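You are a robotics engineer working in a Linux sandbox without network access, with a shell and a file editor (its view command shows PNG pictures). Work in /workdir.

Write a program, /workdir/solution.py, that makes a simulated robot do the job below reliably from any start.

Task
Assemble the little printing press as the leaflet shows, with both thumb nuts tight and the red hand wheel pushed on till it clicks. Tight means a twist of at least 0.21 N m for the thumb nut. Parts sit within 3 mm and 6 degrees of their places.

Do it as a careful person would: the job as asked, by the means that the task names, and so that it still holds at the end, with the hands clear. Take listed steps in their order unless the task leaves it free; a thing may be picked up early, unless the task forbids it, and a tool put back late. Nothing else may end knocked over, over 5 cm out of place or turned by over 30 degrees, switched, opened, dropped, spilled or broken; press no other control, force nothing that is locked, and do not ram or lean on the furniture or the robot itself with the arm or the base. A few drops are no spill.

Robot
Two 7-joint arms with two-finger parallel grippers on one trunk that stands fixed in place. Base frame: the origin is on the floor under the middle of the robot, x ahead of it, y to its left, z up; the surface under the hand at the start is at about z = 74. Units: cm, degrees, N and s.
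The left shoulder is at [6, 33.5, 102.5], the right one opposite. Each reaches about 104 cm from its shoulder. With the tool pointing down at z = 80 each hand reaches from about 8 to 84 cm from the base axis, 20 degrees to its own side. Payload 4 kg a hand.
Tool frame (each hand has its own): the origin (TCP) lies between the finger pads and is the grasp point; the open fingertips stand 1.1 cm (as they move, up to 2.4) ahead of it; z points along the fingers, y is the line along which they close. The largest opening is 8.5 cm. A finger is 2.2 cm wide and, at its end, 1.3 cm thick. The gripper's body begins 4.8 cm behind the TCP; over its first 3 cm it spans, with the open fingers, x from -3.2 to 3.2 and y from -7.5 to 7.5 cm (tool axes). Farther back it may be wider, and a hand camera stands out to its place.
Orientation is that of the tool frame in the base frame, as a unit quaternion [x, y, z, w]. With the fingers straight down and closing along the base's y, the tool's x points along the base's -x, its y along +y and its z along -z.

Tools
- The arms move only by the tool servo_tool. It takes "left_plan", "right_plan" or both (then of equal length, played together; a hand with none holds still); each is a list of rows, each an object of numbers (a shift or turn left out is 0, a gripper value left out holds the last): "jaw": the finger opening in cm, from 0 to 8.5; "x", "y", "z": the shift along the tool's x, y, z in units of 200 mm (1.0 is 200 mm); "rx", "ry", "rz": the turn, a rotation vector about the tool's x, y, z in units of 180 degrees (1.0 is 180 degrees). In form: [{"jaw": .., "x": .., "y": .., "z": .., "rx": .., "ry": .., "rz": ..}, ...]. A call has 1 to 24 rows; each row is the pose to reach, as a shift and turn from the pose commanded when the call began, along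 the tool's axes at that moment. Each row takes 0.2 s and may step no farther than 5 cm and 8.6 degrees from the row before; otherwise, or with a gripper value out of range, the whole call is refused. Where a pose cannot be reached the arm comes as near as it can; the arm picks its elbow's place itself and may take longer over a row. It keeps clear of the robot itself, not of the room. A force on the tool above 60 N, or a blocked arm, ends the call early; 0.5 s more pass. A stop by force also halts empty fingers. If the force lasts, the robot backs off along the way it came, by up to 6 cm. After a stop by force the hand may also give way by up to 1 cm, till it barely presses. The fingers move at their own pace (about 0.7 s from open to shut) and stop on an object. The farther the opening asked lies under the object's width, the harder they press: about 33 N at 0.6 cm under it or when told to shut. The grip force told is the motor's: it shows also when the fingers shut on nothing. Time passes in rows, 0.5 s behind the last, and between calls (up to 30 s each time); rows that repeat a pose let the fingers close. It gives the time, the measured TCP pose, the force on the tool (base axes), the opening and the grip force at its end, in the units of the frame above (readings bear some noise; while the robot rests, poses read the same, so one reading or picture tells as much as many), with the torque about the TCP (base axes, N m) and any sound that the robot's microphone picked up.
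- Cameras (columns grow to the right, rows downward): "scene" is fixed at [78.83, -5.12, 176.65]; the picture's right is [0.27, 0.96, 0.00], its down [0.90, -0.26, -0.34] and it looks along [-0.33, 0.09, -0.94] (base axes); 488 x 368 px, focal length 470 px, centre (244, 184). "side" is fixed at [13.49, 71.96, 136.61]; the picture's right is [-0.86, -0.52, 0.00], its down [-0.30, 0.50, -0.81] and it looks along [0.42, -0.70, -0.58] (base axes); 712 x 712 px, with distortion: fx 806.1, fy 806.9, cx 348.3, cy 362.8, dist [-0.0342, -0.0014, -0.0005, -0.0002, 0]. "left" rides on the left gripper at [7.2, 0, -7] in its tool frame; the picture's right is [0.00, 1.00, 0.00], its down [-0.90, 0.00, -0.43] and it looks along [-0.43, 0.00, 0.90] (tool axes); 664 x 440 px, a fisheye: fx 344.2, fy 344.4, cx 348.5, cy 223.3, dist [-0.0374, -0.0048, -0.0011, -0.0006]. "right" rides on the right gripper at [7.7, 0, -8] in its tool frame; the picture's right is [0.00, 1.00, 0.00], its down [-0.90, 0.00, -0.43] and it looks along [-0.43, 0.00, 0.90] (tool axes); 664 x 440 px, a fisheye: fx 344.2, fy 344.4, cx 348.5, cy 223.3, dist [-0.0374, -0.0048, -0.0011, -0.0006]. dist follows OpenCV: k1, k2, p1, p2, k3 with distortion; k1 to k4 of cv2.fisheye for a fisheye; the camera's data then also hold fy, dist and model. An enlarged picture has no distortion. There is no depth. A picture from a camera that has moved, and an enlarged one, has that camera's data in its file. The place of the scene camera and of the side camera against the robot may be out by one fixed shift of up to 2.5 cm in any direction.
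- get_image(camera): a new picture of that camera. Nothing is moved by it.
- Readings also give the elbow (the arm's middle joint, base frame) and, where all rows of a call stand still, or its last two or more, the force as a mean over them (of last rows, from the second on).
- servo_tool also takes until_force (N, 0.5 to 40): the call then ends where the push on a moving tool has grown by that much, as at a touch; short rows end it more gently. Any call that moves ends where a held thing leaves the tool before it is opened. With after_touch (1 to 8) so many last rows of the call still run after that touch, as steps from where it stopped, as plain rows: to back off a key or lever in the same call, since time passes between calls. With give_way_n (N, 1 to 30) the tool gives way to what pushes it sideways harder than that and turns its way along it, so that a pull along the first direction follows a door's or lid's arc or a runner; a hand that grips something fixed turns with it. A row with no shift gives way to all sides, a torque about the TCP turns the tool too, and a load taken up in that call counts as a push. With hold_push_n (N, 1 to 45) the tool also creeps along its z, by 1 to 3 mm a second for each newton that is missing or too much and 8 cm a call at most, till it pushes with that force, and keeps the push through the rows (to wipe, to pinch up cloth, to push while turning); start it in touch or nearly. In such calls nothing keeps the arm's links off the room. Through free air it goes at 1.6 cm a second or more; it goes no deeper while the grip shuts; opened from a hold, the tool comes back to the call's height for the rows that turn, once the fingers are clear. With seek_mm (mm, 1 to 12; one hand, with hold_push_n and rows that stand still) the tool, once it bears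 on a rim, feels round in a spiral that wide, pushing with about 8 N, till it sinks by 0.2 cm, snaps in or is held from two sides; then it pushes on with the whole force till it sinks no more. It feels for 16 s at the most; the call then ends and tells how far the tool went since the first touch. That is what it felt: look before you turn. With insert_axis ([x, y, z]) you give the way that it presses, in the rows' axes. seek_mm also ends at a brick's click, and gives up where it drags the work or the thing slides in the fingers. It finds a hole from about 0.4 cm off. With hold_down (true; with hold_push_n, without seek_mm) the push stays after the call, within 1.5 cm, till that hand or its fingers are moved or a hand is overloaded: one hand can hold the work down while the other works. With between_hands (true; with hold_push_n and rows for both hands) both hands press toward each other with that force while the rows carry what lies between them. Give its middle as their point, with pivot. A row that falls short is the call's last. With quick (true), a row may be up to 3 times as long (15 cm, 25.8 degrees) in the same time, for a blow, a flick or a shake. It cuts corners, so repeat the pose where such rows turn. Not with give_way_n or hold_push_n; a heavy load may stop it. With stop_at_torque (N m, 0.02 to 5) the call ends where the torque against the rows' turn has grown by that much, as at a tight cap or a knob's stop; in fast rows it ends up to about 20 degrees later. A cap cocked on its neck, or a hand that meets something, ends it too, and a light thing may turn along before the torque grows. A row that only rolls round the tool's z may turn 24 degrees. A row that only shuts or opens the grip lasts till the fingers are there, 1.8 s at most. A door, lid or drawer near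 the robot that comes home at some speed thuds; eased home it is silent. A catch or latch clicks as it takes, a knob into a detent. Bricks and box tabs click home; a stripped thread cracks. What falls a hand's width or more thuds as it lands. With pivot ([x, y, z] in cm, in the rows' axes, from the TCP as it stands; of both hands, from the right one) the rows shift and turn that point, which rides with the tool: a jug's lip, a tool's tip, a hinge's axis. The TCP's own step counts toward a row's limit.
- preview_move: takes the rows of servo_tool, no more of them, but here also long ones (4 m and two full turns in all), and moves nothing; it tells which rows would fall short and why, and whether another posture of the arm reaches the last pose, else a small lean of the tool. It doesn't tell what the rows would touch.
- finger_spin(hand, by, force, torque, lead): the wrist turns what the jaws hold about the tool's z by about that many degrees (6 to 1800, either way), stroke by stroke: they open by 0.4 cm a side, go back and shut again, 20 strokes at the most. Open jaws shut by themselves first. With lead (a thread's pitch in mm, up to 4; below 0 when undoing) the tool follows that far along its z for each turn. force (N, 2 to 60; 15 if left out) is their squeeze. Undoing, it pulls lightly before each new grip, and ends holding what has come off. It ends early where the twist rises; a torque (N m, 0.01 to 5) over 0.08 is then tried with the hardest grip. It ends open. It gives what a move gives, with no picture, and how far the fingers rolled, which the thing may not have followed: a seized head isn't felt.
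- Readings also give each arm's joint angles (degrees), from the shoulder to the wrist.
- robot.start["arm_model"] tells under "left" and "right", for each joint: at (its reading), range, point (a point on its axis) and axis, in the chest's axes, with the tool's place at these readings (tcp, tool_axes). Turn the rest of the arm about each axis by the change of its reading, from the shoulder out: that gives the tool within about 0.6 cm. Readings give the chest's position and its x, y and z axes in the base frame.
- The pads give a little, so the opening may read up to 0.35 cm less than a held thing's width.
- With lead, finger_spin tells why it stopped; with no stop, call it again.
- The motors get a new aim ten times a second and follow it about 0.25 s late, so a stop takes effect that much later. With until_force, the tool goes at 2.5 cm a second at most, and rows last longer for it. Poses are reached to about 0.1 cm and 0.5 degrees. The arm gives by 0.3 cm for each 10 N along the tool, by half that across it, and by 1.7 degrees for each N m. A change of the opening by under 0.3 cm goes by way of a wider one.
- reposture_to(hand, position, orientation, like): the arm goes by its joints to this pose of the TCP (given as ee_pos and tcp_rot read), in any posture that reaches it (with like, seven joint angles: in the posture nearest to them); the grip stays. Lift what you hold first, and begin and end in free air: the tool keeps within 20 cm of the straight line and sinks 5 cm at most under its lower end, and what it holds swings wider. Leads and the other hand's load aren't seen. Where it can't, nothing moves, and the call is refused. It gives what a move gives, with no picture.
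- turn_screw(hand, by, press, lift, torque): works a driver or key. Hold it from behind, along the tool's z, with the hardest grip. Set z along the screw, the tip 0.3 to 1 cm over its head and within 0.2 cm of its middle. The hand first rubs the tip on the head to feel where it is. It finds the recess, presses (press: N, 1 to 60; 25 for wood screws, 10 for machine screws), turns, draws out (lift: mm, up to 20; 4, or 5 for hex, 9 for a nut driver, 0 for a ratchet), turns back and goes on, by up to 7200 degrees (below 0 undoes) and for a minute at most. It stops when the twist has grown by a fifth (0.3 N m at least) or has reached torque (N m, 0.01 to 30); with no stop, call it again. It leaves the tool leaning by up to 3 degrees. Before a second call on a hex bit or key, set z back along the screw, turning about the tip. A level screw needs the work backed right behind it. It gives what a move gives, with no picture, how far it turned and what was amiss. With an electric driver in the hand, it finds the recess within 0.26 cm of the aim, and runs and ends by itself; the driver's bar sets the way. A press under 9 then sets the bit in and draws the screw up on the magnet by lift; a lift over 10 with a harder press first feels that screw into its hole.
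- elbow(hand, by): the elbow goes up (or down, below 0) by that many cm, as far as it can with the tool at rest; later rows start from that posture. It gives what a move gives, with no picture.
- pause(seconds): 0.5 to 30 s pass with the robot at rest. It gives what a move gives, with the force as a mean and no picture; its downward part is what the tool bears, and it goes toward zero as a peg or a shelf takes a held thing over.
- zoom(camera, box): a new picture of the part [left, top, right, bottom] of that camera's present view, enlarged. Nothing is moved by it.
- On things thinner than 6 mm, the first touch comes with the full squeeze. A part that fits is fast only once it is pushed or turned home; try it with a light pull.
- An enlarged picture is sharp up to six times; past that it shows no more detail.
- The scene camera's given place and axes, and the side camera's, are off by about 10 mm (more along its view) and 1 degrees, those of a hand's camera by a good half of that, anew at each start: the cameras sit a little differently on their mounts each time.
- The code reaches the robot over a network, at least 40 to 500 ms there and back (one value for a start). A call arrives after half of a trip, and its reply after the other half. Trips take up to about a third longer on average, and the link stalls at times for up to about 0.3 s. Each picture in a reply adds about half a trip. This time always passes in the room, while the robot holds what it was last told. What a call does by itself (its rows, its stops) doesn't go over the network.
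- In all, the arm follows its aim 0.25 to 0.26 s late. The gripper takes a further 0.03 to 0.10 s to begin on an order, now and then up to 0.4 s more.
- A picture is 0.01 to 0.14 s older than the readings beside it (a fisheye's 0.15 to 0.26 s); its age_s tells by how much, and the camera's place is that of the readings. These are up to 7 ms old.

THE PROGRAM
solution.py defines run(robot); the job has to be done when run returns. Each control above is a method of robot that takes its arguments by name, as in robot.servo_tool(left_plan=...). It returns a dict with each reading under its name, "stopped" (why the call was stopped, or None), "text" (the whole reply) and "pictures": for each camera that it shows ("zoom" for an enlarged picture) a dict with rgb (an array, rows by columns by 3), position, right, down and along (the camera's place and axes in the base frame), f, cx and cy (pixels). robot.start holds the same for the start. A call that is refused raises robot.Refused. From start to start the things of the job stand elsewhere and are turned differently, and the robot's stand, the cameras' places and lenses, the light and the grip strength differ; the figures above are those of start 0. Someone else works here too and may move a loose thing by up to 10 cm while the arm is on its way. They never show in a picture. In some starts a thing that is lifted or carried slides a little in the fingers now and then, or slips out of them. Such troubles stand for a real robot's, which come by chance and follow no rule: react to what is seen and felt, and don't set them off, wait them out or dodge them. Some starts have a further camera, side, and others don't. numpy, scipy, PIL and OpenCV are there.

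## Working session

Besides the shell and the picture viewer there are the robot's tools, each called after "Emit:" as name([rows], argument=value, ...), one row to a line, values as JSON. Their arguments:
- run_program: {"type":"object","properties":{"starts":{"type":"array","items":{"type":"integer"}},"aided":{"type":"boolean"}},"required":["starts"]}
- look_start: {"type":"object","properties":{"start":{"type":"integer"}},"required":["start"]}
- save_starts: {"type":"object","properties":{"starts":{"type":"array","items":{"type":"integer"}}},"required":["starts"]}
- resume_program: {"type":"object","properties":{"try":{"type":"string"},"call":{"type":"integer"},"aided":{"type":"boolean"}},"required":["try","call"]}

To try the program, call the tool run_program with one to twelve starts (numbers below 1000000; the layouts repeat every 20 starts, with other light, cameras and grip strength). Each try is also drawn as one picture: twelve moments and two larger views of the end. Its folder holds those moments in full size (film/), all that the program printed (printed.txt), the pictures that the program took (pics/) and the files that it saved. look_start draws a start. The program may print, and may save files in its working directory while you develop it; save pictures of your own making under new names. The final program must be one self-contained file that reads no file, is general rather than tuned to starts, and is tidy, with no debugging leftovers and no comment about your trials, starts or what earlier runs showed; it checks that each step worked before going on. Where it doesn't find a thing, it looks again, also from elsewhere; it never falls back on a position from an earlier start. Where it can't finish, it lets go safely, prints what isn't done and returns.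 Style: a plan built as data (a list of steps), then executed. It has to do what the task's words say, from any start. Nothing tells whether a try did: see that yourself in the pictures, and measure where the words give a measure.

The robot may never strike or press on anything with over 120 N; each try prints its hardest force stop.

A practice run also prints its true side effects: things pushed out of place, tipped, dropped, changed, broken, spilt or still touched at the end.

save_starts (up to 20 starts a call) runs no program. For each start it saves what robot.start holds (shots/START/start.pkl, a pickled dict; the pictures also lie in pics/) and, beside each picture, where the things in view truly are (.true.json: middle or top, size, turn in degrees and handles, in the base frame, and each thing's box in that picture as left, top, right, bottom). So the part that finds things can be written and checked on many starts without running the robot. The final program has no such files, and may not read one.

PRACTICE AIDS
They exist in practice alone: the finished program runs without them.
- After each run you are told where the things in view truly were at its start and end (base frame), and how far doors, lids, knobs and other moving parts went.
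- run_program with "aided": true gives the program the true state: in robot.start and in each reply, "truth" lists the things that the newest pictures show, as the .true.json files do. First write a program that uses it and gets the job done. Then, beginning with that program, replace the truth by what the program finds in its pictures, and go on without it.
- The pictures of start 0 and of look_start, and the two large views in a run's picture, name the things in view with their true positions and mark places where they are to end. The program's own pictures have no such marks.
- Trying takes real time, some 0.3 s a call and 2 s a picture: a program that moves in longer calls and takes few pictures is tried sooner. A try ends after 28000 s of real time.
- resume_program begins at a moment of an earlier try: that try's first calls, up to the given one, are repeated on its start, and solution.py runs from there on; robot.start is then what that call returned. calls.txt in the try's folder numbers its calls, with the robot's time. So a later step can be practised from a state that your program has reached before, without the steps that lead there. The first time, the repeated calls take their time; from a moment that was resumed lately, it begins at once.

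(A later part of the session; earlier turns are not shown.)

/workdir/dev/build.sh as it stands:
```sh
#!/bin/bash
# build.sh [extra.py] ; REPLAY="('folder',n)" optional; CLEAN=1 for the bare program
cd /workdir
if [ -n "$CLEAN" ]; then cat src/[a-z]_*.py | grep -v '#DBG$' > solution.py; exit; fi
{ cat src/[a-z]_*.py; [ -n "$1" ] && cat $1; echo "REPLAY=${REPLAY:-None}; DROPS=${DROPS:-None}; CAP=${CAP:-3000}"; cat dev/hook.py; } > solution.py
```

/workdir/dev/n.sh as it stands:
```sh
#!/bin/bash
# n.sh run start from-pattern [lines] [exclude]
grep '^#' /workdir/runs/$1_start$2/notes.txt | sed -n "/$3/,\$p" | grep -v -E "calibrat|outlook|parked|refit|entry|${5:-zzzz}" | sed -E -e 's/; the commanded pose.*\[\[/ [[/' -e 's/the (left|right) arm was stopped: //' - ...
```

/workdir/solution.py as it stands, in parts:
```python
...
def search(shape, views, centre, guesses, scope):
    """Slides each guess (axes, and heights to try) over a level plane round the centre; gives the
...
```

```bash
cd /workdir; ls runs/021_start229 runs/021_start229/film; cat runs/021_start229/printed.txt; dev/n.sh 021 229 'STEP screw the far' 40; echo; dev/n.sh 021 241 'STEP screw the near' 24
```

```text
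runs/021_start229:
calls.txt
film
film.png
log.pkl
notes.txt
pics
printed.txt
solution.py

runs/021_start229/film:
00_0s.png
01_64s.png
02_114s.png
03_238s.png
04_412s.png
05_666s.png
06_858s.png
07_1043s.png
08_1233s.png
09_1625s.png
10_1993s.png
11_2139s.png
lay the bed on the steel roller: the press bed has moved
set the fern block in the bed: the left arm was stopped: stopped in row 13 (left hand): the held thing left the tool; the commanded pose is now the measured one
slide the near bearing in: the fingers did not close on the bearing
The press is assembled.
calls 881 real 3689 cpu 575
peak MB 343
#626 1310s STEP screw the far thumb nut tight
#639 1338s examined thumb nut [40.61 -32.81 75.95] [40.69 -32.75 75.49] 31.64 0 0.81 right
#639 1338s grasps 618 [0 0 0 0 0 0 0 0]
#639 1338s grasp right [40.69 -32.75 77.61] 31.64 0 2.9 4.3 True 0
#645 1355s again [0 -0.01 0.01] 0.58
#648 1361s shut [-0.09 -0.14 -0] 2.98 [0.6 -0.5 0]
#651 1364s in hand [0.06 -0.03 2.11] moved [-0.03 -0.03 -0] [0.03 1.71 -0.14] 0.81 2.98
#655 1374s in hand [0.05 -0.02 2.12] moved [-0 0.01 0.01] [-0.14 -0.15 -0.12] 0.82 2.98
#665 1386s fed 4 0.76 [0.07 -0.03 0.76] [1.4 2.7 -0.5] None
#669 1390s centred [0.07 -0.06 0.09] [0 0.8 0.4]
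#678 1469s spun [49.44 7.02 89.08] 1030 [0.6 -0.1 0.5] [53.8 46.8 23.6 67 -18.4 70.2 -130.6] None None
#679 1529s spun [49.34 6.95 88.95] 760 [-0.1 0.2 0.2] [58.7 47.9 33.3 68.2 -25.2 70.9 -166] None None
#680 1580s spun [49.4 7.02 89] 399 [-0.5 -0.5 0.2] [38.8 45.8 -8.2 66.9 6.8 67.6 -11.8] the twist at the wrist rose to the torque asked for None
#692 1596s twists [0 0 0.15 0.18 0.12 0.07 -0.08 -0.06 0.19 0.21 0.24 0.35] 2.77 []
#704 1610s confirm thumb nut [0.01 0.02 0] 0.39 0.67
#704 1610s STEP screw the near thumb nut tight
#716 1636s examined thumb nut [27.71 1.39 75.95] [27.26 3.15 76.93] -168.4 89.26 0.41 right
#725 1659s examined thumb nut [46.61 -36.71 75.95] [46.74 -35.22 75.69] -89.07 70.78 0.14 right
#749 1711s examined thumb nut [50.51 39.79 75.95] [50.61 39.71 76.02] -100.13 90 0.86 left
#749 1711s grasps 34 [12 12.5 12.75 13.5 13.75 13.75 14.75 14.75]
#749 1711s grasp left [50.28 37.87 76.95] -100.13 60 2.9 4.3 True 12
#754 1727s again [0 -0 -0.02] 0.75
#757 1733s shut [-0.04 0.08 0.12] 2.75 [0.4 -0.8 0.9]
#760 1736s in hand [0.18 -0 1.95] moved [0.01 -0 -0.01] [-0.27 0.97 0.35] 0.88 2.75
#765 1744s in hand [0.08 -0 1.93] moved [-0.1 -0 -0.02] [-0.02 -3.61 0.12] 0.67 2.75
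#775 1762s fed 4 1.39 [0.02 0.16 1.39] [0.1 0.3 0.2] None
#776 1763s fed 8 1.39 [0.03 0.11 1.39] [0.4 0.2 0.3] None
#777 1770s t: 1770.5
#777 1770s fed 0 0.64 [0 0 0.64] [1.2 0.5 1.4] None
#779 1773s centred [0.01 -0.02 0.01] [-1.8 -3.1 -2.9]
#785 1849s spun [41.04 2.97 88.9] 1030 [-0.6 -1.2 -0.7] [5.3 44.9 -60.7 96.3 43.6 65 141.6] None None
#786 1908s spun [41 3.02 88.66] 750 [-1.1 -1 0.4] [3.3 47.9 -65.4 96.2 46.9 67.4 169.9] None None
#787 1960s spun [40.99 3 88.57] 412 [0.3 -0.4 0.6] [28.2 31.5 -18.5 97.7 12.5 52.1 17.9] the twist at the wrist rose to the torque asked for None
#791 1965s twists [0 0 0.28 0.31] 2.88 []
#804 1978s confirm thumb nut [0.05 0.01 -0] 0.6 0.73
#804 1978s STEP push the hand wheel on
#817 2005s examined hand wheel [38.51 -20.81 75.95] [39.59 -19.92 77.94] 0.04 0 0.88 right
#817 2005s grasps 190 [1 1 2 2 3 3 3 3]
#817 2005s grasp right [38.69 -19.92 79.13] 0.04 0 5.8 7.2 True 1
#822 2020s again [-0.01 -0.01 -0.02] 0.68

#517 1022s STEP screw the near thumb nut tight
#530 1051s examined thumb nut [56.17 0.5 75.92] [56.01 0.64 75.48] 13.22 0 0.74 left
#530 1051s grasps 307 [0 0 0 0 0 0 0.5 0.5]
#530 1051s grasp left [56.01 0.64 77.59] 13.22 0 2.9 4.3 True 0
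#539 1070s again [-0.01 -0.02 -0.05] 0.86
#542 1075s shut [0.02 0.02 0] 2.98 [-0.3 -0.5 0.3]
#545 1078s in hand [-0.07 -0 2.11] moved [-0.04 -0 -0] [0.07 1.27 0.03] 0.79 2.98
#550 1088s in hand [-0.07 0 2.1] moved [0 0.01 -0.01] [0.14 -0.1 -0.02] 0.79 2.98
#560 1098s fed 4 1.47 [0.04 -0.14 1.47] [0.1 0 -0.2] None
#562 1102s fed 8 0.72 [0.02 0 0.72] [-0.7 0.1 1.2] None
#566 1105s centred [-0.01 0.01 0.05] [-0.7 -0.3 0.2]
#575 1178s spun [35.98 -11.95 88.97] 800 [-0.4 0.1 -0.7] [27.2 53 -59.9 78.9 46.2 73.6 170.5] None None
#576 1250s spun [35.97 -12.08 88.68] 890 [0.3 -0.4 -0.1] [29.2 51.9 -56.1 78.5 44.1 72.7 162] None None
#577 1304s spun [35.91 -11.98 88.63] 501 [-0.1 -0.6 -0.5] [35.2 45.5 -39.8 79.6 30.6 65.4 99] the twist at the wrist rose to the torque asked for None
#585 1313s twists [0 0 0.18 0.19 0.25 0.26 0.21 0.32] 2.75 []
#596 1322s confirm thumb nut [-0.01 0.02 -0] 0.13 0.69
#596 1322s STEP push the hand wheel on
#609 1347s examined hand wheel [33.37 -34.9 75.92] [34.58 -34.92 77.99] 0.25 0 0.78 right
#609 1347s grasps 184 [0 0 1.5 1.5 2.5 2.5 3.75 3.75]
#609 1347s grasp right [33.68 -34.93 79.18] 0.25 0 5.8 7.2 True 0
#616 1362s again [0.01 -0.02 -0.01] 0.73
#619 1368s shut [0.12 0 -0.1] 5.78 [0.9 -0.6 0.6]
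#622 1371s in hand [-1.05 -0.04 1.29] moved [-0.03 -0.04 -0.01] [-0 0.21 -0.06] 0.89 5.78
#629 1388s in hand [-1.05 -0.04 1.28] moved [-0 -0 -0.02] [-0 0.06 -0.07] 0.86 5.78
```

```bash
cd /workdir; dev/n.sh 021 236 'STEP set the top plate' 24; echo; dev/n.sh 021 230 'STEP set the fern' 44
```

```text
#364 598s STEP set the top plate on the studs
#376 632s examined top plate [54.55 -13.18 75.89] [54.36 -12.85 75.14] 20.72 0 0.65 right
#376 632s grasps 28 [3 3 4 4 4 4 7.75 7.75]
#376 632s grasp right [51.55 -13.91 76.83] 20.72 0 5.8 7.2 True 3
#381 647s again [0.05 -0.05 0.06] 0.97
#384 653s shut [0.01 -0.07 -0.1] 5.77 [-1.1 -0.2 1.8]
#387 656s in hand [-3.09 -0.03 1.78] moved [-0.08 -0.01 0] [-0.16 -0.12 -0.22] 0.88 5.77
#394 671s in hand [-3.11 -0.02 1.78] moved [-0.02 0 -0] [-0.09 -0.36 -0.07] 0.91 5.77
#399 681s fed 4 0.09 [-0.02 0.01 0.09] [0.4 -0.8 -0.2] None
#399 681s centred [-0.02 0.01 0] [0.4 -0.8 -0.2]
#410 691s confirm top plate [0.01 0.02 0.26] 1.77 0.64
#410 691s SETBACK the top plate does not sit in its place [[56.3 11.17 97.22]]
#419 704s frame found 1.5 [-0.01 -0 0] -0.1 0.5
#430 723s examined top plate [45.24 15.01 85.04] [45.2 15.04 84.94] 179.79 0 0.85 left
#437 732s confirm top plate [-0.01 0.02 -0] 0.37 0.8
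#437 732s STEP screw the far thumb nut tight
#450 756s examined thumb nut [33.25 -14.08 75.89] [33.3 -14.07 75.59] 12.96 0 0.75 right
#450 756s grasps 436 [0 0 0 0 0.5 0.5 1 1]
#450 756s grasp right [33.3 -14.07 77.7] 12.96 0 2.9 4.3 True 0
#456 772s again [-0 -0.01 0.01] 0.84
#459 777s shut [0.04 0.03 0] 2.87 [-0.7 -0.5 0.1]
#462 780s in hand [-0.05 -0.02 2.12] moved [-0.02 -0.02 0] [-0.29 2.47 -0.24] 0.84 2.87
#466 786s in hand [-0.06 -0.02 2.12] moved [-0.01 0 0] [-0.3 0.02 -0.27] 0.79 2.87
#477 798s fed 4 0.89 [0.02 -0.01 0.89] [-0.7 -0.1 0.5] None

#151 272s STEP set the fern block in the bed
#163 295s examined fern block [45.85 41.41 75.96] [45.98 41.07 75.34] 78.91 0 0.76 left
#163 295s grasps 44 [0 0 2.84 2.84 3.5 3.5 6 6]
#163 295s grasp left [45.98 41.07 77.69] -11.09 0 3.6 5 True 0
#168 309s again [0.01 0.05 -0.02] 0.9
#171 314s shut [-0.05 -0.02 0.06] 3.6 [-0.6 -0.1 0.9]
#174 317s in hand [-0.01 0.02 2.32] moved [-0.06 0.02 0.03] [-0.25 0.36 -0.12] 0.92 3.6
#179 325s in hand [-0.02 0 2.34] moved [-0.01 -0.02 0.01] [0.26 -0.02 0.08] 0.81 3.6
#188 335s fed 4 0.16 [0.03 0.01 0.16] [-0.2 -1.1 0.1] None
#189 337s fed 8 0.15 [0.07 -0.02 0.15] [0 0.2 0.9] None
#190 355s t: 354.6
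#190 355s fed 0 0.1 [0 -0 0.1] [-5 3.6 9] None
#191 357s fed 8 0.12 [0.02 -0.05 0.12] [-2.5 0.8 1.6] None
#192 374s t: 374.1
#192 374s fed 0 0.11 [0 -0 0.11] [0.8 1.6 7.4] None
#193 375s SETBACK the fern block caught on its way in [[45.05 -0.45 83.47]]
#199 382s in hand [-0.04 0 2.6] moved [-0.02 -0 0.27] [-0.22 0.12 0.02] 0.86 3.6
#206 389s fed 4 0.32 [0.02 0.03 0.32] [-0.1 -0.5 0.1] None
#207 392s fed 8 0.32 [0.06 -0.02 0.32] [0 0.6 0.7] None
#208 397s t: 396.7
#208 397s fed 0 -0.17 [-0 0 -0.17] [-0.4 -0.5 1.3] None
#210 398s centred [0 0.01 0.01] [0 0.5 0.2]
#221 408s confirm fern block [-0.08 0.43 -0] 0.63 0.77
#221 408s SETBACK the fern block does not sit in its place [[40.33 -10.01 90.27]]
#230 421s frame found 1.5 [-0.05 -0.05 0] 0.08 0.81
#238 432s confirm press bed [-0.09 0.54 -0.01] 0.59 0.78
#238 432s grasps 39 [1.05 1.05 5.05 5.05 7.05 7.05 7.05 7.05]
#238 432s grasp left [45.14 11.34 81.33] -90.09 0.59 5.6 7 True 1.05
#245 447s again [-0 -0.01 -0.01] 0.87
#248 452s shut [-0.01 0.04 -0.04] 5.57 [0.9 0.2 0.1]
#251 457s straightened [0.01 0.02 0.03] [-0.3 0 -0.7]
#262 467s confirm press bed [-0 0.08 -0] 0.81 0.64
#270 482s examined fern block [45.24 5.04 79.37] [44.18 3.51 80.36] 179.29 10.36 0.4 left
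#274 520s   change [48.85 6.91 85.29] 23
#274 520s   change [49.15 3.31 85.29] 9
#274 520s   change [44.65 0.61 80.71] 1006
#274 520s   change [45.25 40.81 75.46] 819
#274 520s   change [41.95 11.11 79.98] 215
#274 520s   change [40.75 5.41 82.64] 34
#274 520s   change [39.25 -10.79 77.56] 11
#274 520s   change [39.55 3.01 76.16] 20
#274 520s   change [39.25 5.71 76.16] 11
#274 520s   change [38.95 9.61 75.46] 13
#274 520s   change [33.25 16.51 75.46] 12
```

```bash
cd /workdir; cat > dev/lint.py <<'EOF'
import ast, re, sys, collections
src = open('/workdir/solution.py').read()
tree = ast.parse(src)
limit = int(sys.argv[1]) if len(sys.argv) > 1 else 120
for i, l in enumerate(src.splitlines(), 1):
    if len(l) > limit: print('long', i, len(l), l.strip()[:70])
    if l.rstrip() != l: print('trailing', i)
    if re.search(r'DBG|note\(|truth|TODO|start \d', l): print('leftover', i, l)
loads = collections.Counter(n.id for n in ast.walk(tree) if isinstance(n, ast.Name) and isinstance(n.ctx, ast.Load))
attrs = collections.Counter(n.attr for n in ast.walk(tree) if isinstance(n, ast.Attribute) and isinstance(n.ctx, ast.Load))
strings = {n.value for n in ast.walk(tree) if isinstance(n, ast.Constant) and isinstance(n.value, str)}
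top = set()
for n in tree.body:
    names = []
    if isinstance(n, (ast.Import, ast.ImportFrom)): names = [a.asname or a.name for a in n.names]
    elif isinstance(n, (ast.FunctionDef, ast.ClassDef)): names = [n.name]
    elif isinstance(n, ast.Assign): names = [x.id for t in n.targets for x in ast.walk(t) if isinstance(x, ast.Name)]
    top |= set(names)
    for name in names:
        if not loads[name] and name != 'run': print('unused top', name)
    if isinstance(n, ast.ClassDef):
        for m in n.body:
            nm = m.name if isinstance(m, ast.FunctionDef) else m.target.id if isinstance(m, ast.AnnAssign) else None
            if nm and not nm.startswith('__') and not attrs[nm] and nm not in strings: print('unused member', n.name, nm)
for n in ast.walk(tree):
    if isinstance(n, ast.Attribute) and isinstance(n.ctx, ast.Store) and not attrs[n.attr]: print('unused attr', n.attr, n.lineno)
import builtins
allstores = {x.id for x in ast.walk(tree) if isinstance(x, ast.Name) and isinstance(x.ctx, ast.Store)} | {a.arg for a in ast.walk(tree) if isinstance(a, ast.arg)} | {f.name for f in ast.walk(tree) if isinstance(f, ast.FunctionDef)} | {h.name for h in ast.walk(tree) if isinstance(h, ast.ExceptHandler)}
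for name in loads:
    if name not in allstores | top and not hasattr(builtins, name): print('undefined', name)
nodoc = []
for f in ast.walk(tree):
    if isinstance(f, ast.FunctionDef):
        st = {x.id for x in ast.walk(f) if isinstance(x, ast.Name) and isinstance(x.ctx, ast.Store)} | {a.arg for a in f.args.args}
        ld = {x.id for x in ast.walk(f) if isinstance(x, ast.Name) and isinstance(x.ctx, ast.Load)}
        for name in st - ld - {'_', 'self'}: print('unused local', f.name, name, f.lineno)
        for name in st & top: print('shadows', f.name, name)
        if not ast.get_docstring(f) and not f.name.startswith('__') and f.end_lineno - f.lineno > 1: nodoc.append(f'{f.name}({f.end_lineno - f.lineno + 1})')
print('no docstring:', ' '.join(nodoc))
print(len(src.splitlines()), 'lines')
EOF
CLEAN=1 dev/build.sh; python3 dev/lint.py; cat dev/ed.py; cat dev/t_right.py
```

```text
long 348 144 "ground": lambda light, greener, bluer: (np.abs(light + 0.15) < 0.6) &
long 786 128 [Grip(X, 5.6, (0.3, 0.05), (0, y, 0), cost) for y, cost in ((5.8, 0), 
long 801 124 [Grip(apply(turn("z", yaw), Y), 2.9, (0.5, 0.25, -0.1, -0.45), (0, 0, 
long 1180 123 arm.move(pose(0.7 * arm.pose[:3, 3] + 0.3 * np.array([34, 48 * arm.sid
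long 1228 122 self.leaflet = leaflet_in(self.survey, Plan(apply(self.frame, (22, 0, 
long 1286 123 goals.append((3 * hidden + farther + abs(swing) / 20 + 0.1 * apart(goa
long 1382 121 guesses = [((self.frame @ turn("z", yaw))[:3, :3], [self.frame[2, 3]])
long 1507 123 for lean, seat in sorted(((tilt(-(seat @ inv(inside))[:3, 2]), seat) f
long 1540 129 grasps = [grasp for grip in grips for grasp in self.grasps(step, found
long 1546 128 hovers = [self.before(step, step.entry + 1) @ seat @ inv(inside) for s
long 1645 142 if (tool - arm.pose)[:3, 3] @ way_in < 1.2 or not arm.move(self.before
long 1791 121 ring = np.vstack([lathe([(0.3, r)], sides=int(6 * r) + 1) for r in np.
unused local heading x 58
unused local heading y 58
shadows polyline run
unused local follow count 962
unused local feed reply 1637
no docstring: pose(4) lathe(4) camera_pose(3) sample(4) hull_measures(3) press_frame(15) roller(6) flange(3) run(14) _sampled(7) frames(3) sees(5) rod(3) yaws(5) command(8) view_of(4) locate(6) seat(3) set_in(4) lay_down(12) shown(7) cost(5)
1902 lines
def sub(fn, old, new, count=1):
    fn='/workdir/src/'+fn if not fn.startswith('/') else fn
    s=open(fn).read(); assert old in s, (fn, old[:60]); open(fn,'w').write(s.replace(old,new,count))
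def between(fn, a, b, new):
    fn='/workdir/src/'+fn
    s=open(fn).read(); i=s.index(a); j=s.index(b,i+1) if b else len(s); open(fn,'w').write(s[:i]+new+s[j:])
# geometric dry run of the righting logic: python dev/t_right.py seed count [part words]
exec(open('/workdir/dev/core.py').read())
import time
st=pickle.load(open('/workdir/shots/0/start.pkl','rb'))
class R:
    Refused=KeyError; start=st
class V:
    blockers=[]
def setarm(a,T,j):
    a.readings[a.name+'_ee_pos']=T[:3,3]; a.readings[a.name+'_tcp_rot']=Rotation.from_matrix(T[:3,:3]).as_quat(); a.readings[a.name+'_joint angles']=j
def command(a,control,**k):
    if control=='reposture_to':
        T=pose(k['position'],Rotation.from_quat(k['orientation']).as_matrix()); j=np.array(k['like'],float)
        j=a.follow(j,route(a.forward(j)[0],T))[1]; setarm(a,T,j)
    return dict(stopped=None)
def play(a,poses,jaw=None,**o):
    room,j=a.follow(a.joints,poses); setarm(a,poses[-1],j); a.readings['stopped']=None; return dict(stopped='x' if o.get('until_force')==3 else None)
Arm.command,Arm.play,Arm.look=command,play,lambda a,*x,**k:V()
Arm.set_jaw=lambda a,o:a.readings.__setitem__(a.name+'_finger_gap',o or G['w'])
G={}
fit=lambda shape,T,*a,**k:T
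support=lambda *a,**k:1.0
Assembler.measure_hold=lambda s,r=0:V()
Assembler.refit_frame=lambda s,*v:True
_ap=Assembler.approaches
def ap(s,step,found):
    for w,g in _ap(s,step,found):
        G['w']=g.grip.width; G['log'].append(f"{w.arm.name[0]}{'F' if g.final else 'r' if g.grip not in found.part.grips else 'n'} lean{tilt(-g.tool[:3,2]):.0f} c{g.cost:.0f}"); yield w,g
Assembler.approaches=ap
def settle(part,T,level):
    """falls on to the nearest flat side"""
    ups=[apply(tw,u) for tw in part.twins for u in (UP,*part.sides)]
    def ok(u):
        p=unit(T[2,:3]+np.linspace(0,1,15)[:,None]*(u-T[2,:3])); return u@T[2,:3]>.995 or (u@T[2,:3]>0 and (np.diff(-(part.shape.corners@p.T).min(0))<1e-6).all())
    up=max(ups,key=lambda u:u@T[2,:3]+ok(u)); Rm=aligning(T[:3,:3]@up,UP)[:3,:3]@T[:3,:3]
    return pose([*T[:2,3],level-(part.shape.corners@up).min()],Rm)
rng=np.random.default_rng(int(sys.argv[1]))
for n in range(int(sys.argv[2])):
    steps=[k for k,s in enumerate(PLAN[:10]) if len(sys.argv)<4 or any(w in s.part.name for w in sys.argv[3:])]
    k=rng.choice(steps); step=PLAN[k]; part=step.part
    A=Assembler(R()); A.frame=A.board=shift(rng.uniform(35,50),rng.uniform(-10,15),74.6)@turn('z',rng.uniform(-3,3)); A.leaflet=A.frame@shift(21.4,0,-.6)
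    for s in PLAN[:k]: A.seated.append((s.part,inv(A.frame)@A.seat(s)))
    A.remap()
    for a in A.arms: A.park(a)
    while True:
        ups=[UP,*part.sides]+([unit(np.array([-1,0,1.]))] if part is HAND_WHEEL else []); up=ups[rng.integers(len(ups))]
        xy=rng.uniform((-16,-34),(19,34)) if rng.random()<.5 else rng.uniform((-10,-14),(10,14))
        if os.environ.get('PRESS'): xy=rng.uniform((-8,-10),(8,10))
        T=A.frame@shift(*xy)@turn('z',rng.uniform(0,360))@aligning(up,UP)
        pts=apply(T,np.r_[part.shape.points,part.shape.corners]); h=A.terrain.under(pts)
        if np.ptp(h)<.05 and not os.environ.get('PRESS'): T[2,3]+=h.max()-pts[:,2].min(); break
        if os.environ.get('PRESS'):
            level=74.6+rng.choice([0,.7,.7,5.25,5.25,10.85]); T[2,3]+=level-pts[:,2].min(); pts=apply(T,np.r_[part.shape.points,part.shape.corners])
            solid=lambda p,d:np.any([sh.holds(apply(inv(at),p),d) for sh,at in A.press+[(BOARD,A.board)]],axis=0)
            if not solid(pts,.03).any() and solid(np.array([[*T[:2,3],level-.1]]),0)[0] and A.terrain.under(T[None,:3,3])[0]<level+.2: break
    if os.environ.get('ONLY') and n!=int(os.environ['ONLY']): continue
    t=time.time(); G['log']=[]; rel=(inv(A.frame)@T)[:3,3].round(1); res='LOOP'
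    for it in range(8):
        if part.axle=='x': T=part.righted(T,[])
        elif part.emblem is None: T=part.righted(T,[])
        try:
            A.pick(step,Find(part,T,[],[]))
            if A.hold.chances:
                try: A.bring(step); res='ok'; break
                except Setback as e: G['log'].append(str(e))
            T=A.lay_down(); A.last_seen=None; T=settle(part,T,74.6); G['log'].append(f"laid {(inv(A.frame)@T)[:2,3].round()} t{tilt(part.top(T)):.0f}")
        except Setback as e:
            if A.last_seen is not None and 'where it lay' in str(e):
                G['log'].append(f'drag {(A.last_seen-T[:3,3])[:2].round(1)}'); T=pose(A.last_seen,T[:3,:3]); A.last_seen=None
                pts=apply(T,np.r_[part.shape.points,part.shape.corners]); T[2,3]+=min(0,A.terrain.under(T[None,:3,3])[0]-pts[:,2].min()); continue
            A.last_seen=None; res='FAIL '+str(e); break
    print(n,res,part.name,np.round(up,1),rel,'frame',A.frame[:2,3].round(),'|','; '.join(G['log']),f'{time.time()-t:.0f}s',flush=True)
```

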